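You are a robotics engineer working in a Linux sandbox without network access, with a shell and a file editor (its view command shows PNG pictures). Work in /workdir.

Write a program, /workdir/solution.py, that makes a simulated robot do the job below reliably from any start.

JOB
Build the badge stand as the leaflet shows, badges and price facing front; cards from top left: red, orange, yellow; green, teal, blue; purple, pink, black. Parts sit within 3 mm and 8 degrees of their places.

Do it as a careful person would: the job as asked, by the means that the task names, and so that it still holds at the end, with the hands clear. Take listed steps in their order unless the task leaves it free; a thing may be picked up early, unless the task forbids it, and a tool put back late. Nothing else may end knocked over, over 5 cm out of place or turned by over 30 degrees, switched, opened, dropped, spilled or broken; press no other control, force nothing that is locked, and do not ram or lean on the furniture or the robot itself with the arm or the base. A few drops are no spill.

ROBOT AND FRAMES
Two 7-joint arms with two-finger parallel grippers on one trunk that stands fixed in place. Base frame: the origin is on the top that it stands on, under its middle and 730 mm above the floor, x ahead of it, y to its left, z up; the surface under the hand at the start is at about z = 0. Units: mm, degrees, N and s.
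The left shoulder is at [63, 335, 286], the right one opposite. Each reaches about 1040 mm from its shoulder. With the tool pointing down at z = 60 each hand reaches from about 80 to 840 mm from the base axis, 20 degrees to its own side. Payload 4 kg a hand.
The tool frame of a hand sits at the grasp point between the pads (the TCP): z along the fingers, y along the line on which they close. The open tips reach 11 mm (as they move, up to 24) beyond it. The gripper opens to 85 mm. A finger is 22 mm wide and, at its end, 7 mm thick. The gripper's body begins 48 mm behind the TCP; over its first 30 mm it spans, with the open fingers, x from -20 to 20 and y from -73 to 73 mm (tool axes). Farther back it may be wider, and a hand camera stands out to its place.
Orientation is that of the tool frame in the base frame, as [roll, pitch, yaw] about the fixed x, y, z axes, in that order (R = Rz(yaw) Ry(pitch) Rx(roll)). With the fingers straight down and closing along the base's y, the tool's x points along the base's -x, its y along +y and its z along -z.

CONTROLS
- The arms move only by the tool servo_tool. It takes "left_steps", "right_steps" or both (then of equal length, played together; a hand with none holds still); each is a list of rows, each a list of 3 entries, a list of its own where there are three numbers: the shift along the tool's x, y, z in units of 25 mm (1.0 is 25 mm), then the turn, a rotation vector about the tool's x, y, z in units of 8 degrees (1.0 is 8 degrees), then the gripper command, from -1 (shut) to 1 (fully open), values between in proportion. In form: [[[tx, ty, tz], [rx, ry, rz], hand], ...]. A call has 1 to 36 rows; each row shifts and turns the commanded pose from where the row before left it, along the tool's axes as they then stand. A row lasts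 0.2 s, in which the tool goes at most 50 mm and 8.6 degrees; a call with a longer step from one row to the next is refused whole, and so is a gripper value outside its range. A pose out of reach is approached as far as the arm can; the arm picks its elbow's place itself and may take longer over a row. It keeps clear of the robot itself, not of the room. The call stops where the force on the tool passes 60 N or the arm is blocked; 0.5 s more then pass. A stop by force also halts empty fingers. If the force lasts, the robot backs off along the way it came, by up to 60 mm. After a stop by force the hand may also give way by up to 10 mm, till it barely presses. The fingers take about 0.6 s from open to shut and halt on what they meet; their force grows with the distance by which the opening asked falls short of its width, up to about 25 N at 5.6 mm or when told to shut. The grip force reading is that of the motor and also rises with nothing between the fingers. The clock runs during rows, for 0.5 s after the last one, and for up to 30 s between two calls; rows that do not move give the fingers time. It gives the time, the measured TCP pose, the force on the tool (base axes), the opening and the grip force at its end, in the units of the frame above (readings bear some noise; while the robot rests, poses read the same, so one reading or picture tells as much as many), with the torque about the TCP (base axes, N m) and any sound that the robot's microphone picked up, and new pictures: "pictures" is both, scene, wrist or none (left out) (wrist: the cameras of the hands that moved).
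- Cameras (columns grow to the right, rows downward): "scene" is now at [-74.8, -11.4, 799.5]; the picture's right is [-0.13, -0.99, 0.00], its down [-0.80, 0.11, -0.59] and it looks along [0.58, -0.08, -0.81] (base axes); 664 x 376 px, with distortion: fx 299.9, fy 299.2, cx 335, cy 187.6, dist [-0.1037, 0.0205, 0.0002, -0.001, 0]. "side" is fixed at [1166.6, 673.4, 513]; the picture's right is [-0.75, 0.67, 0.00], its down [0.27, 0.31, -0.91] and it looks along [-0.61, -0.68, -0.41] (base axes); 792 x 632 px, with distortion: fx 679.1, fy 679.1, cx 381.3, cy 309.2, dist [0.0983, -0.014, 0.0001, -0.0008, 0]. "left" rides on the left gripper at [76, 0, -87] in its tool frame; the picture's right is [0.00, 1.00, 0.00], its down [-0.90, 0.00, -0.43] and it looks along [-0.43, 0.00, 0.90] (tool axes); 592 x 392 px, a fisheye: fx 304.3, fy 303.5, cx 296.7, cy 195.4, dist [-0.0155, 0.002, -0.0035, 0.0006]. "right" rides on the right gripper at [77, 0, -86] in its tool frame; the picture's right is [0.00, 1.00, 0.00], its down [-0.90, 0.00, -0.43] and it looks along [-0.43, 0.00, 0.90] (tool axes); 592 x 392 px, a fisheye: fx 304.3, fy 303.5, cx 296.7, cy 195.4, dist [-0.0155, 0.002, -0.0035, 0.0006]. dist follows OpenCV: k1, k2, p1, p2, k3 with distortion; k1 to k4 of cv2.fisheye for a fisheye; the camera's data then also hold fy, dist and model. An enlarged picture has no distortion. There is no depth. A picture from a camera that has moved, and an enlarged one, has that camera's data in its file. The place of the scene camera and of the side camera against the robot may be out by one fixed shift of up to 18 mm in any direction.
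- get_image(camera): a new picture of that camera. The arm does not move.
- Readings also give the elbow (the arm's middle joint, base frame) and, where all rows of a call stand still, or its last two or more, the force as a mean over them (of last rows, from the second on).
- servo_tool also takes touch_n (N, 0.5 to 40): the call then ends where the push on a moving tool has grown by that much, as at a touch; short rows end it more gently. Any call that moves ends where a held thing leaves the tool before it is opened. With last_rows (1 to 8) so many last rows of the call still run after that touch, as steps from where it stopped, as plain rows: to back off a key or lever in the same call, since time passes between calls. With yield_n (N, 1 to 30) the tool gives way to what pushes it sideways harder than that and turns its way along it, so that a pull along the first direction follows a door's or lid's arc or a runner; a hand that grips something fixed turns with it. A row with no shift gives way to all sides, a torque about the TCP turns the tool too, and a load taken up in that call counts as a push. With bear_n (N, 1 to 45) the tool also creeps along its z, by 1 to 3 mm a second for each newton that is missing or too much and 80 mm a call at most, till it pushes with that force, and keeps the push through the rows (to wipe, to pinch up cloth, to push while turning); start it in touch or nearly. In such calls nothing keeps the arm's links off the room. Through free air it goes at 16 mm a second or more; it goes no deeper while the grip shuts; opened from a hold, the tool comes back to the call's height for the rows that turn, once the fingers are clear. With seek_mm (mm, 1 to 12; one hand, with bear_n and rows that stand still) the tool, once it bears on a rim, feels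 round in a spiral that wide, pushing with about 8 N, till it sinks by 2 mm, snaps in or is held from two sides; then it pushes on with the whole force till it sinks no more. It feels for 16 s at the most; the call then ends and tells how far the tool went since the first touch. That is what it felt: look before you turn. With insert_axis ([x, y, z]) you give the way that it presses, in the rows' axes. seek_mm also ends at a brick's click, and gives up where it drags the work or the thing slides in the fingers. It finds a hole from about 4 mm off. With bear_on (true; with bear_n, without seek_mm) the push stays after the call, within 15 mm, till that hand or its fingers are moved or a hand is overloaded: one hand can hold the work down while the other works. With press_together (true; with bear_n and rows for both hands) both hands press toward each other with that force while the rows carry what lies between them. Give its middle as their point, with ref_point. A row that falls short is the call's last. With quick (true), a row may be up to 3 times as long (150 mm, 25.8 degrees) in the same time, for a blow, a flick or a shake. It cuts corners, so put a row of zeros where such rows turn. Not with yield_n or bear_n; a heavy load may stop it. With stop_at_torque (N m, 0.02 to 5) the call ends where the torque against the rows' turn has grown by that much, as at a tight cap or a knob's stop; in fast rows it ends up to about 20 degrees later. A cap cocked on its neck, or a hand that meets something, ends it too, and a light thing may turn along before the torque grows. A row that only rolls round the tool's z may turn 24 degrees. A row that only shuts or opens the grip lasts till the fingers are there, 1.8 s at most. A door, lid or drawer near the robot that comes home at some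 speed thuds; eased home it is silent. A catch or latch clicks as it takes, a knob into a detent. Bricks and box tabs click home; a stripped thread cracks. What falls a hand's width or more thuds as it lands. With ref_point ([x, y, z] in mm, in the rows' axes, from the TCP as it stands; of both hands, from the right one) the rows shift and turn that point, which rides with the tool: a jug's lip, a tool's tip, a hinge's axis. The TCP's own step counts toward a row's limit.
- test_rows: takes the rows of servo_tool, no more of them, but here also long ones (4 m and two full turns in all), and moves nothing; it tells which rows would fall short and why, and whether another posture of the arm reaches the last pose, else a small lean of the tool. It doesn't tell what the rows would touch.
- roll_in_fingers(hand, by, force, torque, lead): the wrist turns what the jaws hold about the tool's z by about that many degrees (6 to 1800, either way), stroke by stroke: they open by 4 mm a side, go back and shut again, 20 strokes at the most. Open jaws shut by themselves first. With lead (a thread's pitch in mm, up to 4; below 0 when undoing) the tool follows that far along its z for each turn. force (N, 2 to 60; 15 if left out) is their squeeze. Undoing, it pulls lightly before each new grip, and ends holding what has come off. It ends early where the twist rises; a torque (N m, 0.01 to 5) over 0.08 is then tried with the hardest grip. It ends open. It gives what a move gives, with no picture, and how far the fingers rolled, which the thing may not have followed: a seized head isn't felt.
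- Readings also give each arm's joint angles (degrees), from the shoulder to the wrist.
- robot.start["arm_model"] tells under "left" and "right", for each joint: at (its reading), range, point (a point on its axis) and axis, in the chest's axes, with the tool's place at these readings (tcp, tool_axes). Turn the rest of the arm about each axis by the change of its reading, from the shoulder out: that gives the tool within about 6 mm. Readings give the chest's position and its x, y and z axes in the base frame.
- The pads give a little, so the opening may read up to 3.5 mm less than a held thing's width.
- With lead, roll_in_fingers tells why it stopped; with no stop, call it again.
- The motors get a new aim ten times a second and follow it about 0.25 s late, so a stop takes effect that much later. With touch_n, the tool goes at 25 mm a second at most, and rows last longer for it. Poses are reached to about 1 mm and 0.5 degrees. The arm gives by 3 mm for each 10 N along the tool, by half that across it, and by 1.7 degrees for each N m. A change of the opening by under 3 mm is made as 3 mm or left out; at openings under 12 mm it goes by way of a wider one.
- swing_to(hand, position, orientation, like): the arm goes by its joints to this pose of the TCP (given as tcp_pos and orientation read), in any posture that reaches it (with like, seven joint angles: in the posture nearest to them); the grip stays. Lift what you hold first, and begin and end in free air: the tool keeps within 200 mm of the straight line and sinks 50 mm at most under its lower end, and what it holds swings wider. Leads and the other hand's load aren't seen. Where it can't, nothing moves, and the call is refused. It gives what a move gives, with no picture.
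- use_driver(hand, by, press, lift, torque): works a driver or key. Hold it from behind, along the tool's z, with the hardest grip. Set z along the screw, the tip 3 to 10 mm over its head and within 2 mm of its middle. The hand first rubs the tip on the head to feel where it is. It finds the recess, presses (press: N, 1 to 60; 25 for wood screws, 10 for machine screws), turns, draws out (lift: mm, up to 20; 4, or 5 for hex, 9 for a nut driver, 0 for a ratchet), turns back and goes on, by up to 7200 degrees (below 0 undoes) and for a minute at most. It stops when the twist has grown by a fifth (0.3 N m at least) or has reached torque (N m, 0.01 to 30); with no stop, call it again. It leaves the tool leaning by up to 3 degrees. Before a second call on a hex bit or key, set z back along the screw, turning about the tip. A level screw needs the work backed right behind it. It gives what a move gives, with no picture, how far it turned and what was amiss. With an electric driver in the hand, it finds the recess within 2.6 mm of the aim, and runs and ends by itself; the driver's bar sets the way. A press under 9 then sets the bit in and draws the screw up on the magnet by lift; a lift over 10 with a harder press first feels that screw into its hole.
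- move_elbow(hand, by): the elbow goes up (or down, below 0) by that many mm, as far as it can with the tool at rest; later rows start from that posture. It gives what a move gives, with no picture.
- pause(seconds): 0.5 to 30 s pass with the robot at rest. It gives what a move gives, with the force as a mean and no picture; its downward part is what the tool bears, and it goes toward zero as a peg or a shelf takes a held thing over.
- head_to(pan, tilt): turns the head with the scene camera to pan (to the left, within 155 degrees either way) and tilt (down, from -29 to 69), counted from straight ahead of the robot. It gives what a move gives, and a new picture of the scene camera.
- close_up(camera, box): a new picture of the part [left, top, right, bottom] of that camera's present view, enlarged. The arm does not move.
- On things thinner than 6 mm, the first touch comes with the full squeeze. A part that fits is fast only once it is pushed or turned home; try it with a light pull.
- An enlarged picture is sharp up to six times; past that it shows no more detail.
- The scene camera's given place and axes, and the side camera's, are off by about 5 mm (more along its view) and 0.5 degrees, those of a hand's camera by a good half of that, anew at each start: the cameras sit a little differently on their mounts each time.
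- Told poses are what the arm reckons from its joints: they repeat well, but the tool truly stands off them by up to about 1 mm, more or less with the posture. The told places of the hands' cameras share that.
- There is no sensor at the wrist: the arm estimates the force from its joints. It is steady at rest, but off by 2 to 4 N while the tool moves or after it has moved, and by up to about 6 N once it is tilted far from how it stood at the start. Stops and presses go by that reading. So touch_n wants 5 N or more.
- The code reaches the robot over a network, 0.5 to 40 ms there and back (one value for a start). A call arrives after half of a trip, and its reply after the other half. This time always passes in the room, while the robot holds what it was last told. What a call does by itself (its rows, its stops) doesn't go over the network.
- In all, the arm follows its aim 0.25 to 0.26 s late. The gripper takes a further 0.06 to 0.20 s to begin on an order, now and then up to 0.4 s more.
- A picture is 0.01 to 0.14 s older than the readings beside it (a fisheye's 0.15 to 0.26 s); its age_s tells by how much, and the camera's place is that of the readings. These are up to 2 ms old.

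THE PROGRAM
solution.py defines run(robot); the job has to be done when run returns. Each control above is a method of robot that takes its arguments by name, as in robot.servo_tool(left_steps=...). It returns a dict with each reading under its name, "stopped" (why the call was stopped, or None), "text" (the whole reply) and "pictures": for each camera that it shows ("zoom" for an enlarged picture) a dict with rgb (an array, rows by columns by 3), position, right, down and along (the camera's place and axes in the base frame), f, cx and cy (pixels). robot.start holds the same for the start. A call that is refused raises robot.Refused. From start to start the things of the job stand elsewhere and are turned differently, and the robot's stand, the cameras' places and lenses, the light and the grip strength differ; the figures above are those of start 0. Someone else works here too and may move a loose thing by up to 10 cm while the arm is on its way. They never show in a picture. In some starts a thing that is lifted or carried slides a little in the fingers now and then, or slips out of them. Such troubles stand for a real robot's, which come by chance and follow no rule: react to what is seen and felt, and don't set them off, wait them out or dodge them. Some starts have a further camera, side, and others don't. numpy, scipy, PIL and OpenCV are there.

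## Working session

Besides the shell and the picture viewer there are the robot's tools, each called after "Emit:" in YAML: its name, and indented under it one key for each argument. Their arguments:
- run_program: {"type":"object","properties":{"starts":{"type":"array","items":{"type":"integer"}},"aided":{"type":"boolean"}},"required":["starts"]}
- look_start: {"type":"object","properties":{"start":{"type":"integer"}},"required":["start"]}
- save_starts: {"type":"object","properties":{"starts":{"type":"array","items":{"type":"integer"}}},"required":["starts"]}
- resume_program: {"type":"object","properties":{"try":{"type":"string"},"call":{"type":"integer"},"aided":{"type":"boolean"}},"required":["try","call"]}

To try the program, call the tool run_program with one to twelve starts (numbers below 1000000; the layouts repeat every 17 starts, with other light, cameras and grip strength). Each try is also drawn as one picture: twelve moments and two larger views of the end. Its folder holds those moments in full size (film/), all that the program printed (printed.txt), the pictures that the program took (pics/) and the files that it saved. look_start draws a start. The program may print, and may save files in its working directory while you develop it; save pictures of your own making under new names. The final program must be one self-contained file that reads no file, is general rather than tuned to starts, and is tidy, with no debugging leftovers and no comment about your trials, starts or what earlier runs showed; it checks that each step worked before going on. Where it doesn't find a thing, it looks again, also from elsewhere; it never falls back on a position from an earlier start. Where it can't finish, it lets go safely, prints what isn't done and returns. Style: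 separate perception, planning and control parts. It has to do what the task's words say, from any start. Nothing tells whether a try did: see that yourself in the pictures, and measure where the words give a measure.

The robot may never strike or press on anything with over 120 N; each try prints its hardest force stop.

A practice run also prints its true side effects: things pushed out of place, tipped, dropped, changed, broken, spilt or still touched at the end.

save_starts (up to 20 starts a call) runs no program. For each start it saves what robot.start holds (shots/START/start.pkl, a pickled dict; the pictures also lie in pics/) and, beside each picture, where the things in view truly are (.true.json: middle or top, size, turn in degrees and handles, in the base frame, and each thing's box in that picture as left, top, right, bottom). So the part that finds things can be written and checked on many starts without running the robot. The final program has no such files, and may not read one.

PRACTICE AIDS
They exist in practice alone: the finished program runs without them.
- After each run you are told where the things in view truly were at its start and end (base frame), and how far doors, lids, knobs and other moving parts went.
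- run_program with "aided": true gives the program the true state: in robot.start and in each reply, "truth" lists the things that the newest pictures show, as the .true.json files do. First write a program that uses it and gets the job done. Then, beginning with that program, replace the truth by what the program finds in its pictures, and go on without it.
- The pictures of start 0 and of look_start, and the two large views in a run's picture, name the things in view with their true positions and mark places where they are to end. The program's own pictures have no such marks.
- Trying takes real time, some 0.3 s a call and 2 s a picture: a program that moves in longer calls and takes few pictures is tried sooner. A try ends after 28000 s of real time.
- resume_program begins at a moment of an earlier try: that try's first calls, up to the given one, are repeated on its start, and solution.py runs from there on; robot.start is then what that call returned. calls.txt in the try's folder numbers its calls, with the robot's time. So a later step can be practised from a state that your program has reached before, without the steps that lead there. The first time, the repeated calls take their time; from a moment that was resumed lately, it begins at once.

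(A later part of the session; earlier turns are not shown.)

```bash
cd /workdir; cat src/g_job.py
```

```text
class Builder:
    """Builds the stand with both arms: one works while the other watches."""

    def __init__(self, robot):
        readings = dict(robot.start)
        self.arms = [Arm(robot, side, readings) for side in HANDS]
        self.scene = None
        self.steps = []

    @property
    def seats(self):
        return [seat for step in self.steps for seat in step]

    def other(self, arm):
        return self.arms[arm is self.arms[0]]

    def picture(self, arm, points=None):
        return arm.picture([body for each in self.arms for body in each.bodies()], points)

    def close_ups(self, arm, scopes):
        """A close-up of each group of points, all from where the arm stands."""
        pictures = [self.picture(arm, points) for points in scopes]
        for picture in pictures:
            picture.stance = pictures[0].stance
        return pictures

    # ---- getting about ----

    def obstacles(self):
        return self.scene.bodies(*(arm.load for arm in self.arms)) if self.scene else []

    def reach(self, arm, *goals, rest=3):
        """Takes the arm to the first of the goals that it can get to, and returns that goal, or None."""
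        for goal in goals:
            moves = passage(arm, self.other(arm), goal, self.obstacles())
            if moves is not None and not any(mover.journey(path, rest) for mover, path in moves if path):
                return goal
        return None

    def travel(self, arm, *goals, rest=3):
        """Like reach, but if no goal can be had, it puts the arm's posture right and insists."""
        goal = self.reach(arm, *goals, rest=rest)
        if goal is None:
            for each in (self.other(arm), arm):
                self.reach(each, parked(each), rest=0)
            arm.swing(parked(arm))
            goal = self.reach(arm, *goals, rest=rest)
        if goal is None:
            raise Trouble(f"the {arm.side} arm finds no way")
        return goal

    def spread(self, arm):
        """Opens an empty hand wide, out of its camera's way; a spot that is too tight for that is left first."""
        if clearance(arm.bodies(arm.aim, 85), self.obstacles()) < 8:
            self.travel(arm, parked(arm), rest=0)
        arm.opening = 85.0

    # ---- looking round ----

    def sweep(self, stations):
        pictures = []
        for arm in self.arms:
            for x, y, z, heading in stations:
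                self.reach(arm, arm.kin.eased(shift(x, arm.sign * y, z) @ tool_down(arm.sign * heading)))
                pictures.append(self.picture(arm))
            self.travel(arm, parked(arm), rest=0)
        return pictures

    def survey(self):
        """Finds the base and all the parts, looking again from elsewhere for what is lacking."""
        for arm in self.arms:
            arm.swing(parked(arm))
        pictures = []
        for stations in SWEEPS:
            pictures += self.sweep(stations)
            self.scene = self.scene or self.set_scene(pictures)
            for _ in range(3 if self.scene else 0):
                self.scene.search(pictures)
                complete = not self.scene.lacking()
                self.inspect_sheets()
                if not self.scene.lacking():
                    self.scene.name_cards()
                    return
                if not complete:
                    break
        raise Trouble("not all parts are to be seen")

    def set_scene(self, pictures):
        """Finds the base and calibrates the hand cameras on it."""
        mounts = [arm.mount for arm in self.arms]
        base = find_base(pictures, mounts)
        if base is None:
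            return None
        close = []
        for arm in self.arms:
            for heading, dip in ((-90, 70), (180, 85), (90, 80)):
                T = look_pose(base.pose[:3, 3], 290, arm.sign * heading, dip)
                if arm.kin.reaches(T) and self.reach(arm, T) is not None:
                    close.append(self.picture(arm, apply(base.pose, BASE.shape.corners * 1.15)))
            self.travel(arm, parked(arm), rest=0)
        calibrate(base, pictures + close, mounts)
        self.steps = leaflet_steps(base)
        return Scene(base, pictures)

    def inspect_sheets(self):
        """Looks at the faces of the cards and the slate, and gives up those that can't be made out."""
        for sheet in self.scene.of(CARD, SLATE):
            for swing in (0, 25, -25, 180):
                unread = [part for part in self.scene.of(CARD, SLATE) if part.tint is None]
                if sheet not in unread:
                    break
                toward = sheet.pose[:3, 1] * np.sign(-sheet.pose[0, 1])
                near = [part for part in unread if gap(part.pose, sheet.pose)[0] < (120 if swing == 0 else 1)]
                points = np.vstack([part.corners() for part in near])
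                target = (points.min(0) + points.max(0)) / 2
                heading = math.degrees(math.atan2(toward[1], toward[0])) + swing
                arm = self.arms[int(target[1] < 0)]
                poses = viewpoints(arm, target, self.scene.bodies(), [], heading + vec(0, 15, -15, 180),
                                   (52, 62), (280, 220))
                if self.reach(arm, *poses) is not None:
                    picture = self.picture(arm, points)
                    for part in near:
                        self.scene.inspect(part, picture)
            if sheet in self.scene.parts and sheet.tint is None:
                self.scene.parts.remove(sheet)

    def look_round(self, part, points, margin, count):
        """Close-ups of the points, where the part may be, and of a margin round them, from several sides."""
        pictures, frame = [], points[:, None] + margin * np.array([X, Y, -X, -Y, Z / 2])
        for arm, poses in ring_of_views(self.arms, points, self.obstacles(), count, part).items():
            self.spread(arm)
            for T in poses:
                if self.reach(arm, T) is not None:
                    pictures.append(self.picture(arm, frame.reshape(-1, 3)))
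        return pictures

    def find_again(self, part, seat):
        """Looks for a mislaid part below where it was last known to be, and then farther off."""
        usual = [part.pose, part.anchor, seat.rest(), *(holder.pose for holder in part.holders)]
        last, lost_at = part.middle, part.pose
        for centre in (last, part.anchor[:3, 3], *(last + 200 * way for way in (Y, -Y, X, -X))):
            spots = self.scene.landing(centre + patch((-50, 0, 50), (-50, 0, 50), [0]), part)
            pictures = self.look_round(part, spots, 80 + part.kind.foot[1, 0], 7)
            suspects = self.scene.suspects(part, pictures, usual, centre) if len(pictures) > 2 else ()
            for part.pose in itertools.islice(distinct(suspects, part.shape), 3):
                if self.scene.confirm(part, self.look_round(part, apply(part.pose, part.shape.tracing[0]), 12, 5)):
                    part.anchor = part.pose
                    return
            part.pose = lost_at
        self.scene.parts.remove(part)
        raise Trouble(f"the {part.name} is not to be seen")

    # ---- one part ----

    def fill(self, seat):
        """Builds a part into the seat, starting afresh whenever it turns out to be somewhere else.

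        It breaks off if a mishap has undone an earlier step.
        """
        while seat.part is None and seat.tries < TRIES:
            try:
                self.install(self.fetch(seat), seat)
            except Mislaid as trouble:
                print(f"{trouble}; looking for it")
                seat.tries += 1
                at_stand = self.scene.base.covers(trouble.part.corners(), -30).any()
                self.find_again(trouble.part, seat)
                seat.take(trouble.part)
                if at_stand and not self.review():
                    return

    def review(self):
        """Tells whether the topmost parts still sit; the seat of one that was knocked counts as empty again."""
        filled = [seat for seat in self.seats if seat.part]
        tops = [seat for seat in filled if not any(seat in each.bearers for each in filled)]
        pictures = self.look_round(None, np.vstack([seat.part.corners() for seat in tops]), 10, 6) if tops else []
        for seat in tops if pictures else ():
            part, seat.part = seat.part, None
            if not self.sits(part, seat, pictures):
                self.find_again(part, seat)
                seat.take(part)
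        return all(seat.part for seat in tops)

    def fetch(self, seat):
        """Picks up a part for the seat and returns the grip on it."""
        built = [each.part for each in self.seats]
        parts = [part for part in self.scene.parts if seat.suits(part) and part not in built]
        parts = [part for part in parts if clearance([part], [part.moved(seat.goal())]) < 15] or parts
        twins = [each for each in self.seats if each is not seat and not each.part and any(map(each.suits, parts))]
        grip = choose_part(self.arms, parts, seat, twins[0] if twins else None, self.scene)
        if grip is None:
            return self.rescue(parts, seat)
        grip.part.pose = grip.part.pose @ turn(Z, grip.spin)
        self.pick(grip, seat)
        return grip

    def rescue(self, parts, seat):
        """Picks up a part that lies awkwardly and passes it to the other hand, whose grip it returns."""
        giver = choose_rescue(self.arms, parts, seat, self.scene)
        if giver is None:
            for part in filter(self.shove, parts):
                raise Mislaid(part, "had to be shifted")
            raise Trouble(f"there is no grip for the {seat.name}")
        arm, other, part = giver.arm, self.other(giver.arm), giver.part
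        self.pick(giver)
        attitude = arm.aim
        if part.kind.printed:
            self.show(giver)
        giver.tool = inv(arm.hold)
        for taker, at in itertools.islice(hand_overs(giver, other, seat, self.scene), 5):
            other.opening = taker.opening
            waiting = standing_off(taker.turned(taker.spin), at, arm.bodies(giver.at(at)))
            if self.meet(arm, giver.at(at), waiting) and self.hand_over(giver, taker):
                self.post(taker, seat.goal(LOW_HOVER), seat.carriers())
                return taker
        self.set_down(arm, attitude)
        raise Mislaid(part, "could not be passed on")

    def shove(self, part):
        """Shifts the part into the open with the shut fingers, each time in another way; tells whether it could try."""
        for arm, T, step, drags in itertools.islice(shoves(self.arms, part, self.scene), part.shoved, None):
            part.shoved += 1
            arm.grip(0)
            if self.reach(arm, T @ shift(z=-STAND_OFF)) is None:
                continue
            arm.move([T, raised(T, -9)], 0, pace=4, touch_n=6)
            start = arm.aim
            arm.move([shift(*step) @ start], 0, pace=5, touch_n=20, **({"bear_n": 6} if drags else {}))
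            part.pose = shift(*(arm.pose - start)[:2, 3]) @ part.pose
            free = shift(*3 * (Z - unit(step))) @ arm.pose
            arm.move([free, free @ shift(z=-STAND_OFF)], pace=10)
            return True
        return False

    def meet(self, arm, goal, other_goal):
        return self.reach(arm, goal) is not None and self.reach(self.other(arm), other_goal) is not None

    def show(self, grip):
        """Shows a held sheet's front to the other arm's camera, to learn which way up it is."""
        arm, part = grip.arm, grip.part
        if any(self.meet(arm, *poses) for poses in itertools.islice(showings(grip, self.other(arm), self.scene), 4)):
            if self.scene.confirm(part, [self.picture(each, part.corners()) for each in self.arms]):
                arm.take(part, inv(arm.pose) @ part.pose)

    def hand_over(self, giver, taker):
        """Passes the part from one hand to the other, which waits close by; tells whether that worked."""
        part, waiting = giver.part, taker.arm.aim
        pictures = [self.picture(arm, part.corners()) for arm in self.arms]
        if not measure(pictures, part, (), held_poses(giver.arm), self.scene):
            return False
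        spun = part.pose @ turn(Z, taker.spin)
        at = taker.at(spun)
        if taker.arm.move([at @ shift(z=-45)], 0, pace=15) or taker.arm.move([at], 2, pace=5, touch_n=8) or \
                not taker.arm.clasp(taker.width, False):
            taker.arm.grip(taker.opening)
            taker.arm.move([waiting], pace=10)
            return False
        giver.arm.load = None
        giver.arm.grip(giver.opening)
        away = standing_off(giver, giver.arm.aim @ inv(giver.tool), taker.arm.bodies())
        giver.arm.move([giver.arm.aim @ shift(z=-20), away], pace=10)
        taker.arm.take(part, squared(inv(taker.arm.pose) @ spun, inv(taker.tool)))
        return True

    def post(self, grip, at, carriers=()):
        """Puts the other arm where it can watch the gripped part at that pose; returns all the places that would do."""
        observer = self.other(grip.arm)
        self.spread(observer)
        passing = [grip.at(raised(T, 60)) for T in (at, grip.part.pose)]
        lookouts = Lookouts(observer, grip, at, carriers, passing, self.scene.bodies(grip.part))
        self.travel(observer, *lookouts.best(), parked(observer))
        return lookouts

    def sight(self, grip, watched):
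        """Measures the part that is about to be picked up; tells whether the pictures show it there."""
        part = grip.part
        points = part.corners()
        pictures = [self.picture(grip.arm, points)]
        trial = part.moved(part.pose)
        free = {trial: STANDING_DOUBT if part.stands else doubt_at(inv(part.pose) @ shift(*part.middle), LYING_DOUBT)}
        if watched:
            pictures.append(self.picture(self.other(grip.arm), points))
            free[pictures[1].stance] = STANCE_DOUBT
        there = Fit(pictures, [trial], free, self.scene.bodies(part)).grade(trial) > BORNE_OUT
        if there:
            part.pose = trial.pose
        return there

    def pick(self, grip, seat=None):
        """Takes hold of the part and lifts it clear.

        A part that lies loose is watched up to the last moment; beside a thin one the tips first feel for the ground.
        """
        arm, part = grip.arm, grip.part
        loose = not part.stands
        if loose:
            self.post(grip, part.pose)
        at = grip.at(part.gripped)
        clear = part.bounds()[1][2] - at[2, 3] + fingertip(grip.width) + 10
        arm.opening = grip.opening
        hover = arm.kin.eased(backed(at, clear + (40 if loose else 20)))
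        self.travel(arm, hover)
        try:
            if loose and arm.move([arm.kin.eased(backed(at, clear), 4)], 3, pace=5, touch_n=8):
                raise Mislaid(part, "is in the fingers' way")
            if not self.sight(grip, loose) and loose:
                raise Mislaid(part, "is not where it was")
            at = grip.at(part.gripped)
            if arm.move([arm.kin.eased(backed(at, clear), 4)], 0, pace=15) or \
                    arm.move([backed(at, min(clear, LIFT)), at], 1, pace=5, touch_n=8):
                raise Mislaid(part, "is in the fingers' way")
            if np.ptp(part.corners()[:, 2]) < THIN:
                arm.move([raised(at, -5)], 1, pace=4, touch_n=6)
            if not arm.clasp(grip.width, grip.delicate) or not (part.holders or self.sight(grip, True)):
                raise Mislaid(part, "is not rightly between the fingers")
            arm.take(part, squared(inv(arm.pose) @ part.gripped, inv(grip.tool)))
            if seat:
                self.post(grip, seat.goal(LOW_HOVER), seat.carriers())
            if arm.move(way_out(arm, self.obstacles()) if loose else [raised(arm.aim, LIFT)], 0, pace=5):
                raise Mislaid(part, "does not come up")
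        except Mislaid:
            arm.load = None
            arm.grip(grip.opening)
            arm.move([backed(arm.aim, LIFT / 2), hover], pace=10)
            raise

    def install(self, grip, seat):
        """Carries the held part to its seat, sets it in, lets go and checks that it sits."""
        arm, part = grip.arm, grip.part
        self.travel(arm, seat.goal(HIGH_HOVER) @ inv(arm.hold))
        lookouts = self.post(grip, seat.goal(LOW_HOVER), seat.carriers())
        for attempt in range(6):
            if self.line_up(arm, seat, lookouts, attempt):
                if self.press_home(arm, seat, attempt):
                    break
                arm.move([raised(arm.pose, HIGH_HOVER - seat.height(part))], 3, pace=4)
            self.travel(self.other(arm), *lookouts.best(), parked(self.other(arm)))
        else:
            self.set_down(arm, arm.aim)
            raise Mislaid(part, "did not go in")
        self.release(arm, grip.opening)
        part.pose = seat.rest()
        if not self.sits(part, seat, self.watch(arm, seat, part)):
            raise Mislaid(part, "does not seem to sit right")

    def sits(self, part, seat, pictures):
        """Counts the part as built in if the pictures show it in the seat, not too high and not leaning back."""
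        rest, kind = seat.rest(), seat.kind
        guesses = [(rest, kind.play), (raised(rest, 3), kind.play + SITTING_HIGH)]
        guesses += [(rest @ turn(X, -3 * kind.slump), kind.play)] if kind.slump else []
        return measure(pictures, part, seat.carriers(), guesses, self.scene) and seat.take(part)

    def watch(self, worker, seat, part):
        """Close-ups by both hand cameras of where the part meets its seat."""
        return [picture for arm in (worker, self.other(worker)) for picture in self.close_ups(arm, seat.scopes(part))]

    def line_up(self, arm, seat, lookouts, attempt):
        """Brings the held part right over its seat, even if it slid in the fingers; tells whether it could be seen.

        After a first rough measurement, the other arm looks from several places.
        """
        part, observer = arm.load, self.other(arm)
        for step in range(5):
            pictures, used = self.watch(arm, seat, part), [observer.aim]
            while step and len(used) < (3 if attempt else 2):
                if self.reach(observer, *lookouts.best(used)) is None:
                    break
                used.append(observer.aim)
                pictures += self.close_ups(observer, seat.scopes(part))
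            seen = measure(pictures, part, seat.carriers(), held_poses(arm), self.scene)
            if seen:
                arm.correct(inv(arm.pose) @ part.pose)
                if step and (seat.miss(part.pose, LOW_HOVER) < (1.5, 1.5, 2.0)).all():
                    break
                arm.creep(seat.goal(LOW_HOVER) @ inv(arm.hold))
            elif step:
                break
        lookouts.spent += used
        return seen

    def press_home(self, arm, seat, attempt):
        """Lowers the part into its seat, feeling about wherever it stalls; tells whether it is home."""
        part, back, depth = arm.load, inv(arm.hold), seat.kind.depth
        level = seat.height(part)
        for _ in range(3):
            heights = np.arange(-depth - 0.1, min(level, LOW_HOVER) - 0.5, 1.3)[::-1]
            arm.follow([seat.entering(h, back[0, 3]) @ back for h in heights], 2, touch_n=6)
            level = seat.height(part)
            if level < 1.3 - depth:
                break
            arm.follow([seat.entering(max(level + z, -depth), back[0, 3]) @ shift(x, y) @ back
                        for x, y, z in rosette(min(1.4 + 0.3 * attempt, 2.4))], touch_n=11)
            level, stalled = seat.height(part), level
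            if level > stalled - 1.2:
                break
        return seat.height(part) + depth < (1.5 if attempt < 2 else 3.0)

    def release(self, arm, opening):
        """Takes the pressure off, opens the fingers and draws them clear."""
        arm.move([raised(arm.pose, 1.0)], 1)
        part, arm.load = arm.load, None
        arm.grip(opening)
        clear = part.bounds()[1][2] - arm.pose[2, 3] + fingertip(opening) + 12
        arm.move([raised(arm.aim, min(clear, LIFT)), arm.kin.eased(raised(arm.aim, clear), 6)], 3, pace=10)

    def set_down(self, arm, attitude):
        """Lowers the held part onto a free patch, or else onto what is below it, and lets go."""
        self.reach(arm, *resting_places(arm, attitude, self.scene))
        arm.move([raised(arm.aim, -arm.load.bounds()[0][2] - 5)], 1, pace=4, touch_n=6)
        self.release(arm, min(arm.width + 12, 85))

    # ---- the whole job ----

    def build(self):
        """Fills the seats in the leaflet's order; one that fails gets another turn once its neighbours are in."""
        due = []
        for step in self.steps:
            due += step
            for seat in due * 2:
                if seat.part is None and all(seat.carriers()):
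                    try:
                        self.fill(seat)
                    except Trouble as trouble:
                        print(trouble)
                        seat.tries += 1
                        self.stand_clear()

    def stand_clear(self):
        """Lets go of whatever is still held, and takes both hands away."""
        for arm in sorted(self.arms, key=lambda arm: arm.load is None):
            with contextlib.suppress(Trouble):
                if arm.load is not None:
                    self.set_down(arm, arm.aim)
            self.reach(arm, parked(arm))


TRIES = 8
THIN = 5.0
SWEEPS = (((520, 290, 250, -90), (640, 110, 250, -90), (690, 230, 250, 180), (530, 210, 250, 180)),
          ((420, 330, 270, -45), (650, 380, 230, -135), (420, 100, 330, -90), (720, 60, 200, 135)))


def run(robot):
    builder = Builder(robot)
    try:
        builder.survey()
        builder.build()
    except Trouble as trouble:
        print(trouble)
    builder.stand_clear()
    undone = [seat.name for seat in builder.seats if seat.part is None] if builder.seats else ["the whole stand"]
    print("not done: " + ", ".join(undone) if undone else "the stand is built")
```

```bash
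cd /workdir; cat src/e_plan.py
```

```text
class Seat:
    """A place in the stand: the kind of part it takes, the seats that carry it, and the part once it is in."""

    def __init__(self, name, kind, bearers=(), mouth=None):
        self.name, self.kind, self.bearers, self.mouth = name, kind, bearers, mouth
        self.part = None
        self.tries = 0

    def carriers(self):
        return [seat.part for seat in self.bearers]

    def suits(self, part):
        return part.kind is self.kind and (part.kind is not CARD or part.name == self.name)

    def goal(self, above=None):
        """The part's pose when it is home, or when its foot is that far above the mouth."""
        mouth = self.mouth(*(part.pose for part in self.carriers()))
        return mouth @ shift(z=-self.kind.depth if above is None else above)

    def rest(self):
        return self.goal() @ turn(X, self.kind.slump)

    def entering(self, above, end):
        """The part's pose on its way in: that end of its foot leads, drawn in a little, until it is below the mouth."""
        sign = np.sign(self.kind.heel) * (1 if end > 1 else -1)
        corner = self.kind.foot[int(sign > 0)]
        inward, tip = np.interp(above, (-3.5, -1.5), (0, 1.5)), np.interp(above, (-8, -5), (0, self.kind.heel))
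        return self.goal(above) @ shift(*corner - sign * inward * X) @ turn(Y, sign * tip) @ shift(*-corner)

    def height(self, part):
        """How far the lower end of the part's foot is above the mouth."""
        return apply(inv(self.goal(0)) @ part.pose, self.kind.foot)[:, 2].min()

    def miss(self, at, above=None):
        """How far the worse end of the foot of a part at that pose is from its goal, along each axis."""
        return np.abs(apply(inv(self.goal(above)) @ at, self.kind.foot) - self.kind.foot).max(0)

    def take(self, part):
        """Counts the part as built in if it sits here within the tolerance, and tells whether it does."""
        for at in (part.pose @ turn(Z, angle) for angle in self.kind.turns):
            if np.linalg.norm(self.miss(at)) < SEATED_MM and tilt_of(inv(self.rest()) @ at) < SEATED_DEGREES:
                self.part, part.pose, part.anchor = part, at, at
                return True
        return False

    def scopes(self, part):
        """For each carrier, points round the bits of it and of the part that are to meet."""
        mouth, scopes = self.goal(0), []
        for carrier in self.carriers():
            middle, reach = 0 * X, np.abs(self.kind.shape.corners).max(0) + 32
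            if len(self.bearers) > 1:
                middle, reach = apply(inv(mouth), carrier.middle) * X, vec(45, 45, 60)
            points = apply(inv(mouth), np.vstack([part.corners(), carrier.corners()]))
            scopes.append(apply(mouth, np.clip(points, middle - reach, middle + reach)))
        return scopes


def leaflet_steps(base):
    """The leaflet's steps, each a list of seats.  Facing the stand's front, left to right is along the base's y."""

    def fixed(T):
        return lambda carrier: carrier @ T

    def bridging(point):
        return lambda left, right: spanning(apply(left, point), apply(right, point))

    ground = Seat("base", BASE)
    ground.part = base
    sides = (("left", -1), ("right", 1))
    cheeks = [Seat(f"{name} cheek", CHEEK, [ground], fixed(shift(CHEEK_SLOT[0], s * CHEEK_SLOT[1])))
              for name, s in sides]
    rails = [Seat(f"{name} rail", kind, cheeks, bridging(vec(x, 0, top)))
             for name, kind, (x, top) in zip(("low", "middle", "top"), (RAIL, RAIL, DRILLED), CHEEK_STEPS)]
    lean = turn(X, CARD_LEAN)
    cards = [[Seat(f"{colour} card", CARD, [rail], fixed(shift((i - 1) * CARD_PITCH, 0, RAIL_SIZE[2]) @ lean))
              for i, colour in enumerate(row)] for row, rail in zip(CARD_ROWS, rails[::-1])]
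    posts = [Seat(f"{name} dowel", POST, rails[-1:], fixed(shift(s * POST_HOLE, 0, RAIL_SIZE[2]))) for name, s in sides]
    header = Seat("header", HEADER, posts, bridging(vec(0, 0, POST_LENGTH)))
    slate = Seat("price slate", SLATE, [ground], fixed(shift(SLATE_SLOT) @ turn(Z, 90)))
    return [cheeks, rails[:2], rails[2:], *cards, posts, [header], [slate]]


class Grip:
    """A way for one arm to hold a part: the tool's pose in the part's frame, and the jaws' width."""

    def __init__(self, arm, part, tool, width, cost):
        self.arm, self.part, self.tool, self.width, self.cost = arm, part, tool, width, cost
        self.opening = width + 2 * JAW_ROOM[0]
        self.spin = 0

    @property
    def delicate(self):
        """Whether it takes a card by its edges, which must be held but not squeezed."""
        return self.part.kind is CARD and self.width > 50

    def at(self, part_pose):
        return part_pose @ self.tool

    def turned(self, degrees):
        """The same grip on a part that looks alike when turned by that much."""
        grip = copy.copy(self)
        grip.tool = turn(Z, degrees) @ self.tool
        return grip

    def straddles(self):
        """Whether nothing but the pads' faces meets the part."""
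        hand = Body("hand", hand_shape(math.ceil(self.width + 1)), self.tool)
        return separation(hand, self.part.moved(np.eye(4))) > 0.2

    def fit_opening(self, poses, obstacles, margin):
        """Narrows the opening until the hand keeps the margin at these poses; tells whether it does."""
        if all(self.arm.kin.reaches(T, 6, 5 * margin) for T in poses):
            for opening in (self.width + 2 * room for room in JAW_ROOM):
                if opening <= self.opening and all(clearance(self.arm.bodies(T, opening), obstacles) >= margin
                                                   for T in poses):
                    self.opening = opening
                    return True
        return False


def backed(T, by):
    """The tool pose drawn back as nearly upward as the open pads can slide."""
    return shift(*by * unit(Z - T[2, 1] * T[:3, 1])) @ T


def plumb(T):
    """The tool pose, swung about the grasp point until it points straight down."""
    return pose(turn(np.cross(T[:3, 2], -Z), 180 - tilt_of(T))[:3, :3] @ T[:3, :3], T[:3, 3])


def squared(hold, planned):
    """The part's pose in the hand once the pads have centred it and turned it flat against them."""
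    step = untwist(hold @ inv(planned))
    return twist(step * vec(1, 0, 1, 0, 1, 0)) @ planned


def doubt_at(frame, spread):
    """Spreads along and about the axes of a frame that is given in a part's, as a covariance in the part's axes."""
    R, lever = frame[:3, :3], np.cross(np.eye(3), frame[:3, 3])
    carry = np.block([[R, np.radians(lever @ R)], [np.zeros((3, 3)), R]])
    return carry @ np.diag(np.square(spread)) @ carry.T


def doubt_in_hand(hold, spread):
    return doubt_at(inv(hold) @ shift(z=12), spread)


def held_poses(arm):
    """Where the load may be, each with how unsure that is: as it was gripped, slid down, or swung about the pads."""
    slides = [shift(z=-by) @ arm.pose for by in (4, 10)]
    swings = [arm.pose @ shift(z=12) @ turn(Y, angle) @ shift(z=-12) for angle in (-6, 6)]
    return [*((arm.pose @ arm.grasp, doubt_in_hand(arm.grasp, doubt)) for doubt in (FIRM_DOUBT, HOLD_DOUBT)),
            *((tool @ arm.grasp, doubt_in_hand(arm.grasp, SLID_DOUBT)) for tool in slides + swings)]


def rosette(radius):
    """Offsets that pass through the middle in every direction while they sink a little."""
    steps = np.arange(1, 37)
    out = radius * np.sin(steps * math.pi / 3)
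    way = np.radians(90 + 10 * steps)
    return zip(out * np.cos(way), out * np.sin(way), np.maximum(0.5 - 0.5 * steps, -1.5 - steps / 36))


def seating_grips(arms, part, seat):
    """Grips that leave the foot free, best first: upright, central, by the nearer arm, its camera on the outside."""
    grips, usual, goal = [], part.kind.pinches[0], seat.goal()
    for arm, pinch, flip, lean in itertools.product(arms, part.kind.pinches, (0, 180), range(-45, 46, 5)):
        x, low, axis, width = pinch
        tool, tip = tool_down(flip + (90 if axis is X else 0), lean), fingertip(width)
        pad = tool[:3, 2] * (tip - 8)
        tool = shift(x - pad[0], -pad[1], low - tip * tool[2, 2] + PAD_HALF * abs(tool[2, 0])) @ tool
        cost = abs(lean) / 8 + abs(x - usual[0]) / 25 + abs(low - usual[1]) / 3
        cost -= arm.sign * (part.pose[1, 3] / 150 + 0.2 * (goal @ tool)[1, 0])
        grips.append(Grip(arm, part, tool, width, cost))
    return sorted(grips, key=lambda grip: grip.cost)


def handiest(grip, at):
    """The turns that leave the part alike, first those with the camera on the far side and the most reach left."""
    poses = {angle: grip.turned(angle).at(at) for angle in grip.part.kind.turns}
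    return sorted(poses, key=lambda angle: -poses[angle][0, 0] - grip.arm.kin.slack(poses[angle]) / 100)


def for_seat(grip, seat, obstacles, margin):
    """The grip, turned so that the hand can set the part into the seat, or None."""
    for angle in handiest(grip, seat.goal()):
        turned = grip.turned(angle)
        poses = [turned.at(seat.goal(above)) for above in (None, HIGH_HOVER)]
        if turned.fit_opening(poses, obstacles, margin) and turned.straddles():
            return turned
    return None


def choose_grip(arms, part, seat, scene):
    """The cheapest grip on the part that works both where it is and at the seat, or None."""
    options = [grip for grip in seating_grips(arms, part, seat) if grip.at(part.gripped)[2, 2] < -0.5]
    obstacles = scene.bodies(part) + (scene.ground if tilt_of(part.gripped) > 3 else [])
    for margin, option in itertools.product((3.5, 1.5), options):
        grip = for_seat(option, seat, obstacles, margin)
        for spin in handiest(grip, part.gripped) if grip else ():
            T = grip.turned(spin).at(part.gripped)
            if grip.fit_opening([T, backed(T, LIFT)], obstacles, margin):
                grip.spin, grip.cost = spin, grip.cost - margin
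                return grip
    return None


def choose_part(arms, parts, seat, twin, scene):
    """The grip on whichever part suits the seat, bearing in mind that the other must suit its twin."""
    plans = []
    for part in parts:
        grip = choose_grip(arms, part, seat, scene)
        if grip:
            rest = [choose_grip(arms, other, twin, scene) for other in parts if twin and other is not part]
            plans.append((grip.cost + sum(later.cost if later else 20 for later in rest), grip))
    return min(plans, key=lambda plan: plan[0])[1] if plans else None


def clasping_grips(arms, part, scene):
    """Grips, best first, that lift the part however it lies, reaching as far round it as the ground allows."""
    options = []
    obstacles = scene.bodies(part) + [ground for ground in scene.ground if separation(part, ground) > -5]
    for (rank, (middle, axis, width)), way in itertools.product(enumerate(part.kind.clasps), (1, -1)):
        for angle in np.arange(0, 360, 7.5):
            along = apply(turn(axis, angle), X if axis is Z else Z)
            frame = pose(np.array([np.cross(way * axis, along), way * axis, along]).T, middle)
            T = part.pose @ frame
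            for arm in [arm for arm in arms if T[2, 2] < -0.55 and arm.kin.reaches(T @ shift(z=-15), 0, 0)]:
                cost = 3 * rank / len(part.kind.clasps) + (180 - tilt_of(T) - min(arm.kin.ease(T), 30)) / 15
                cost -= arm.sign * T[1, 3] / 300
                options.append((cost + angle % 15 / 5, arm, frame, width))
    for cost, arm, frame, width in sorted(options, key=lambda option: option[0]):
        for depth in (12, 8, 5.5, 4, 3, 2, 1):
            grip = Grip(arm, part, frame @ shift(z=depth - fingertip(width)), width, cost)
            T = grip.at(part.pose)
            if grip.straddles() and clearance(arm.bodies(T, width), obstacles) > -0.7 and \
                    grip.fit_opening([T, backed(T, LIFT)], obstacles, 1.2):
                yield grip
                break


def way_out(arm, obstacles):
    """Waypoints that lift the load into the open: straight up if nothing is over it, or else aslant at first."""

    @functools.lru_cache(maxsize=None)
    def space(*by):
        T = shift(*by) @ arm.aim
        return min(clearance(arm.laden(T), obstacles, 12), arm.kin.slack(T))

    ways, column = [], np.outer((0, 15, 35, 65, 110), Z)
    for aside, heading, rise in itertools.product((0, 15, 30, 55, 85), range(0, 360, 45), (LIFT, 6)):
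        step = apply(turn(Z, heading), vec(aside, 0, rise))
        spare = [space(*s * step) - min(space(0, 0, 0), 0) + 0.5 for s in (0.2, 0.45, 0.7)]
        ways.append((min(*spare, *(space(*step + up) - 2 for up in column)), step))
        if ways[-1][0] > 0:
            break
    step = max(ways, key=lambda way: way[0])[1]
    top = next((up for i, up in enumerate(column) if min(space(*step + by) for by in column[i:]) > 8), column[-1])
    return [shift(*by) @ arm.aim for by in (step, step + top)[:1 + top.any()]]


def openings(part, scene):
    """Shifts, best first, that take a part to a more open place on the mat, past as little as can be."""
    obstacles, options = scene.bodies(part), []
    for length, heading in itertools.product((40, 75, 120), range(0, 360, 15)):
        step = apply(turn(Z, heading), length * X)
        if scene.mat.covers(part.middle + step, 25):
            way = [part.moved(shift(*s * step) @ part.pose) for s in np.arange(1, 0, -8 / length)]
            headroom = sum(clearance([part.moved(raised(way[0].pose, up))], obstacles, 45) for up in (0, 25, 60))
            options.append((length / 8 - headroom - 5 * clearance(way, obstacles, 0), step))
    return [step for _, step in sorted(options, key=lambda option: option[0])]


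def slides_along(arm, poses, obstacles):
    """Whether the shut hand can take all these poses without touching anything."""
    return all(arm.kin.reaches(T, 4, 6) and clearance(arm.bodies(T, 0), obstacles, 2) >= 2 for T in poses)


def fingerings(arms, part, points, way, headings, obstacles):
    """Ways, best first, for the shut fingers to meet a part as they come along that way: the arm and its tool pose."""
    options, finger = [], Body("hand", hand_shape(0), None)
    for point, heading, lean, side in itertools.product(points, headings, *[(0, 10, -10, 25, -25, 35, -35)] * 2):
        T = shift(*point) @ tool_down(heading, lean) @ turn(X, side) @ shift(z=-fingertip(0))
        T = shift(*-160 * way) @ raised(T, point[2] - finger.moved(T).bounds()[0][2])
        for _ in range(6):
            T = shift(*way * (separation(finger.moved(T), part) - 3)) @ T
        cost = math.hypot(lean, side) / 10 + np.linalg.norm(point - part.middle) / 15
        options += [(cost - arm.sign * T[1, 3] / 300, arm, T) for arm in arms if arm.kin.reaches(T, 6, 10)]
    for _, arm, T in sorted(options, key=lambda option: option[0]):
        if slides_along(arm, [T @ shift(z=-by) for by in (0, 12, 30, 60, STAND_OFF)], [*obstacles, part]):
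            yield arm, T


def shoves(arms, part, scene):
    """Ways, best first, to shift a part: the arm, where it sets its shut fingers down, its step, and whether it drags.

    The fingers push the part from behind; on the smooth base they may also drag it by its top.
    """
    obstacles, low, tops = scene.bodies(part), part.bounds()[0][2], []
    if low > scene.base.bounds()[1][2] - 2:
        corners = sorted(part.corners()[:8], key=lambda corner: -corner[2])[:4]
        points = [part.middle, *(0.3 * part.middle + 0.7 * corner for corner in corners)]
        tops = list(itertools.islice(fingerings(arms, part, points, -Z, range(0, 360, 45), obstacles), 80))
    for step in openings(part, scene)[:40]:
        headings = math.degrees(math.atan2(step[1], step[0])) + np.arange(0, 360, 90)
        behind = fingerings(arms, part, [vec(*part.middle[:2], low + 3)], unit(step), headings, obstacles)
        for (arm, T), drags in itertools.chain(zip(behind, itertools.repeat(False)), zip(tops, itertools.repeat(True))):
            way = [shift(*s * step) @ T for s in np.linspace(0, 1, 9)]
            if slides_along(arm, way + [way[-1] @ shift(z=-by) for by in (30, 60, STAND_OFF)], obstacles):
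                yield arm, T, step, drags
                break


def standing_off(grip, at, other):
    """The tool pose, drawn straight back from the grip, where the hand is in open air beside the other arm."""
    for by in range(0, 200, 10):
        T = grip.at(at) @ shift(z=-by)
        if clearance(grip.arm.bodies(T, grip.opening), [grip.part.moved(at), *other], 60) > 48:
            break
    return T


def meetings(giver, taker, obstacles):
    """Poses for a part at which both grips on it can be had, each hand coming from its own side.

    The best are low over open ground, where a fall would do no harm.
    """
    a, b = giver.tool[:3, 2], taker.tool[:3, 2]
    down, across = unit(a + b), unit(b - a) * giver.arm.sign
    centred = pose(np.array([np.cross(down, across), across, -down])) @ shift(*(giver.tool + taker.tool)[:3, 3] / -2)
    options, shaft = [], Body("shaft", block((-20, -20, 0), (20, 20, 300)), None)
    for x, y, z in itertools.product((440, 520, 600), (0, 90, -90, 210, -210), (160, 230, 300, 370)):
        here, below = [], max(0, clearance([shaft.moved(shift(x, y))], obstacles, 60)) / 4 - z / 40
        for yaw, pitch, roll in itertools.product((0, 30, -30), (0, 20, -20), (0, 15, -15)):
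            at = upright(x, y, z, yaw) @ turn(Y, pitch) @ turn(X, roll) @ centred
            poses = [(grip.arm.kin, grip.at(at) @ shift(z=-by)) for grip in (giver, taker) for by in (0, 100)]
            if all(kin.slack(T) > 25 for kin, T in poses) and (ease := min(kin.ease(T) for kin, T in poses)) > 12:
                here.append((min(30, ease) + below - (abs(yaw) + abs(roll)) / 15, at))
        options += sorted(here, key=lambda option: -option[0])[:3]
    for _, at in sorted(options, key=lambda option: -option[0]):
        arms = [grip.arm.bodies(grip.at(at), grip.opening) for grip in (giver, taker)]
        if clearance([*arms[0], *arms[1], giver.part.moved(at)], obstacles) > 35 and \
                min(clearance(arms[0][1:], arms[1]), clearance(arms[0], arms[1][1:])) > 30:
            yield at


def can_meet(giver, taker):
    """Whether the two hands can come at the part together, and draw back from it, without touching."""
    if not -0.75 < giver.tool[:3, 2] @ taker.tool[:3, 2] < 0.65:
        return False
    return all(separation(*(Body("hand", hand_shape(round(grip.opening)), grip.tool @ shift(z=-by))
                            for grip, by in zip((giver, taker), backs))) > 5
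               for backs in ((0, 0), (0, 20), (20, 0), (0, 45), (45, 0)))


def hand_overs(giver, other, seat, scene):
    """Ways to pass a held part on, best first: the other arm's grip for the seat, and the part's pose meanwhile."""
    obstacles = scene.bodies(giver.part)
    for option in seating_grips([other], giver.part, seat):
        if any(can_meet(giver, option.turned(angle)) for angle in seat.kind.turns):
            grip = for_seat(option, seat, obstacles, 2.5)
            for spin in seat.kind.turns if grip else ():
                if can_meet(giver, grip.turned(spin)):
                    for at in itertools.islice(meetings(giver, grip.turned(spin), obstacles), 2):
                        grip.spin = spin
                        yield grip, at


def showings(giver, other, scene):
    """Ways to hold a sheet up so that the other arm's camera faces its front: both arms' tool poses."""
    for dip, heading in itertools.product((115, 130), range(0, 360, 45)):
        tool = shift(*giver.part.kind.middle) @ turn(X, 90) @ look_pose(0 * X, 230, heading, dip)
        viewer = Grip(other, giver.part, tool, 70, 0)
        if giver.tool[1, 2] < 0.5 and can_meet(giver, viewer):
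            for at in itertools.islice(meetings(giver, viewer, scene.bodies(giver.part)), 1):
                yield giver.at(at), viewer.at(at)


def choose_rescue(arms, parts, seat, scene):
    """A grip that lifts one of the parts, if possible such that the other arm can take it over for the seat."""
    grips = [grip for part in parts for grip in itertools.islice(clasping_grips(arms, part, scene), 25)]
    passable = (grip for grip in grips if next(hand_overs(grip, arms[grip.arm is arms[0]], seat, scene), None))
    return next(itertools.chain(passable, grips), None)


def room(arm, T, obstacles, other):
    """How far the arm and its load stay from the things, and less by a margin from the other arm."""
    movers = arm.laden(T)
    return min(clearance(movers, obstacles + SURROUNDINGS), clearance(movers, other, 60) - 20)


def route(arm, start, goal, obstacles, other):
    """Waypoints that take the arm to the goal clear of everything, or None.

    It rises, crosses as low as it can and comes down; an empty hand in open air may go straight or slant.
    """
    kin, ends = arm.kin, (start, goal)
    tight = min(6, *(kin.ease(T) - 3 for T in ends))
    free = [room(arm, T, obstacles, other) for T in ends]
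    open_air = [arm.load is None and space > 24 for space in free]

    def clear(A, B, margin):
        way, length, whirl = kin.line(A, B)
        stops = (way(s) for s in np.linspace(0, 1, 2 + int(length / 20 + whirl / 6)))
        return all(kin.slack(T) > 2 and kin.ease(T) > tight and room(arm, T, obstacles, other) >= margin for T in stops)

    @functools.lru_cache(maxsize=None)
    def exits(end, height):
        T, margin = ends[end], min(8.0, free[end] / 2, free[end] - 1.5)
        slants = (0 * X, arm.sign * Y, -X, X)[:4 if open_air[end] else 1]
        for attitude, slant in itertools.product((T, plumb(T))[:1 + int(tilt_of(T) < 165)], slants):
            top = shift(*0.7 * slant * (height - T[2, 3])) @ at_height(attitude, height)
            top = kin.eased(top, min(15, kin.slack(T)))
            if clear(T, top, 20 if slant.any() else margin):
                return [T, top][not open_air[end]:]
        return [T][not open_air[end]:]

    for margin, height in itertools.product((16, 7), np.arange(max(T[2, 3] for T in ends), 420, 20)):
        for over in itertools.product(exits(0, height), exits(1, height)) if free[1] > -1.5 else ():
            if clear(*over, margin + 6 * any(open_air)):
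                return [T for T, before in zip([*over, goal], [start, *over]) if max(gap(before, T)) > 0.5]
    return None


def passage(arm, other, goal, obstacles):
    """Moves, as (arm, waypoints), that bring the arm to the goal; either arm may have to stand aside first."""
    for legs in ([(arm, goal)],
                 [(other, parked(other)), (arm, goal)],
                 [(other, parked(other)), (arm, parked(arm)), (arm, goal)],
                 [(arm, parked(arm)), (other, parked(other)), (arm, goal)]):
        at, moves = {arm: arm.aim, other: other.aim}, []
        if other.load is not None:
            legs = [leg for leg in legs if leg[0] is arm]
        for mover, to in legs:
            still = other if mover is arm else arm
            path = route(mover, at[mover], to, obstacles, still.laden(at[still]))
            if path is None:
                break
            moves.append((mover, path))
            at[mover] = to
        else:
            return moves
    return None


def resting_places(arm, attitude, scene):
    """Tool poses, roomiest first, that hold the load just above a free patch of the mat or the base."""
    obstacles, places = scene.bodies(arm.load), []
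    for x, y, angle, ground in itertools.product(range(400, 781, 30), range(-390, 391, 30), (0, 90, -90),
                                                 (scene.mat, scene.base)):
        T = upright(x, y, 0, angle) @ pose(attitude[:3, :3])
        T = raised(T, ground.bounds()[1][2] + 12 - arm.load.moved(T @ arm.hold).bounds()[0][2])
        if ground.covers(arm.load.moved(T @ arm.hold).corners()).all() and arm.kin.slack(T) > 30:
            others = [body for body in obstacles if body is not ground]
            places.append((clearance(arm.laden(T), others, 60) - gap(T, arm.aim)[0] / 30, T))
    return [T for _, T in sorted(places, key=lambda place: -place[0])[:20] if arm.kin.reaches(T)]


def parked(arm):
    return shift(480, arm.sign * 400, 330) @ tool_down(-arm.sign * 90)


def viewpoints(arm, target, obstacles, other, headings, dips, distances):
    """Poses from which the arm can look at the target, well clear of everything, with the way up open."""
    for heading, dip, distance, above in itertools.product(headings, dips, distances, (8, -12)):
        T = look_pose(target, distance, heading, dip, above)
        if arm.kin.slack(T) > 12 and T[2, 2] < -0.6 and T[2, 3] > 70 and arm.kin.reaches(T):
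            column = [body for z in np.arange(T[2, 3], max(T[2, 3] + 1, 300), 70) for body in arm.bodies(at_height(T, z), 85)]
            if clearance(column[:2], obstacles) > 25 and clearance(column, other, 60) > 45:
                yield T


class Lookouts:
    """The places from which one arm can watch the other hold a part at a given pose, and what each would tell.

    They keep clear of the worker there and at the poses that it will be `passing`.
    """

    def __init__(self, observer, grip, at, carriers, passing, obstacles):
        worker, T, bodies = grip.arm, grip.at(at), [grip.part.moved(at), *carriers]
        at_work = worker.bodies(T, grip.width)
        busy = [body for tool in (T, *passing) for body in worker.bodies(tool, 40)]
        self.observer, self.spent = observer, []
        self.places = list(viewpoints(observer, at[:3, 3], [*obstacles, bodies[0]], busy,
                                      -observer.sign * np.arange(30, 211, 20), (24, 36, 50, 65), (240, 320, 400, 500)))
        stay = observer.bodies(observer.aim, 85)
        if clearance(stay, [*obstacles, bodies[0]]) > 25 and clearance(stay, busy, 60) > 45:
            self.places.append(observer.aim)
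        feet = apply(at, grip.part.kind.foot)
        self.gains = [forecast(observer.view(place, at_work + observer.bodies(place, 85)), bodies, obstacles,
                               STANCE_DOUBT, feet) for place in self.places]
        prior = block_diag(doubt_in_hand(inv(grip.tool), HOLD_DOUBT), *(np.diag(c.kind.play ** 2) for c in carriers))
        self.known = np.linalg.inv(prior) + forecast(worker.view(T, at_work), bodies, obstacles, STANCE_DOUBT, feet)
        self.levers = [self.lever(bodies, foot) for foot in feet]

    @staticmethod
    def lever(bodies, point):
        """How the bodies' motions move a point of the first against the nearest of the others, chiefly sideways."""
        nearest = sorted(bodies[1:], key=lambda body: np.linalg.norm(body.pose[:3, 3] - point))[:1]
        columns = []
        for body in bodies:
            R, sign = body.pose[:3, :3], (body is bodies[0]) - (body in nearest)
            columns += [sign * R, sign * np.radians(np.cross(R.T, point - body.pose[:3, 3])).T]
        return np.diag([1, 1, 0.5]) @ np.hstack(columns)

    def best(self, used=()):
        """The places that add most to those used; one that has been tried in vain counts for less."""
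        known, options = self.known, []
        for other in used if self.places else ():
            known = known + self.gains[np.argmin([sum(gap(place, other)) for place in self.places])]
        for place, gain in zip(self.places, self.gains):
            if all(gap(place, other)[0] > 70 for other in used):
                cover = np.linalg.inv(known + gain)
                doubt = math.sqrt(max(np.trace(lever @ cover @ lever.T) for lever in self.levers))
                stale = sum(gap(place, other)[0] < 70 for other in self.spent)
                options.append((doubt * (1 + 0.25 * stale - 0.1 * (max(gap(place, self.observer.aim)) < 3)), place))
        return [place for _, place in sorted(options, key=lambda option: option[0])[:6]]


def ring_of_views(arms, points, obstacles, count, sought):
    """Poses, for each arm, that between them see the points well, and from sides as different as can be."""
    target = points.mean(0)
    options = [(arm, T) for arm in arms
               for T in viewpoints(arm, target, obstacles, [], range(0, 360, 30), (45, 62, 80), (260, 330, 430))]
    eyes = np.array([apply(T, CAMERA_MOUNT[:3, 3]) - target for _, T in options]).reshape(-1, 3)
    screens = [body for body in obstacles if body is not sought]
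    covered = [np.any([hidden(points, target + eye, body, 0) for body in screens], 0).mean() for eye in eyes]
    novelty, chosen = np.full(len(options), 0.8), []
    for _ in range(min(count, len(options))):
        chosen.append(np.argmax(novelty - np.linalg.norm(eyes, axis=1) / 900 + unit(eyes)[:, 2] / 4 - 0.6 * vec(*covered)))
        novelty = np.minimum(novelty, np.linalg.norm(unit(eyes) - unit(eyes[chosen[-1]]), axis=1))
        novelty[chosen] = -9
    return {arm: sorted((options[i][1] for i in chosen if options[i][0] is arm),
                        key=lambda T: arm.kin.posture(T)[6]) for arm in arms}
```

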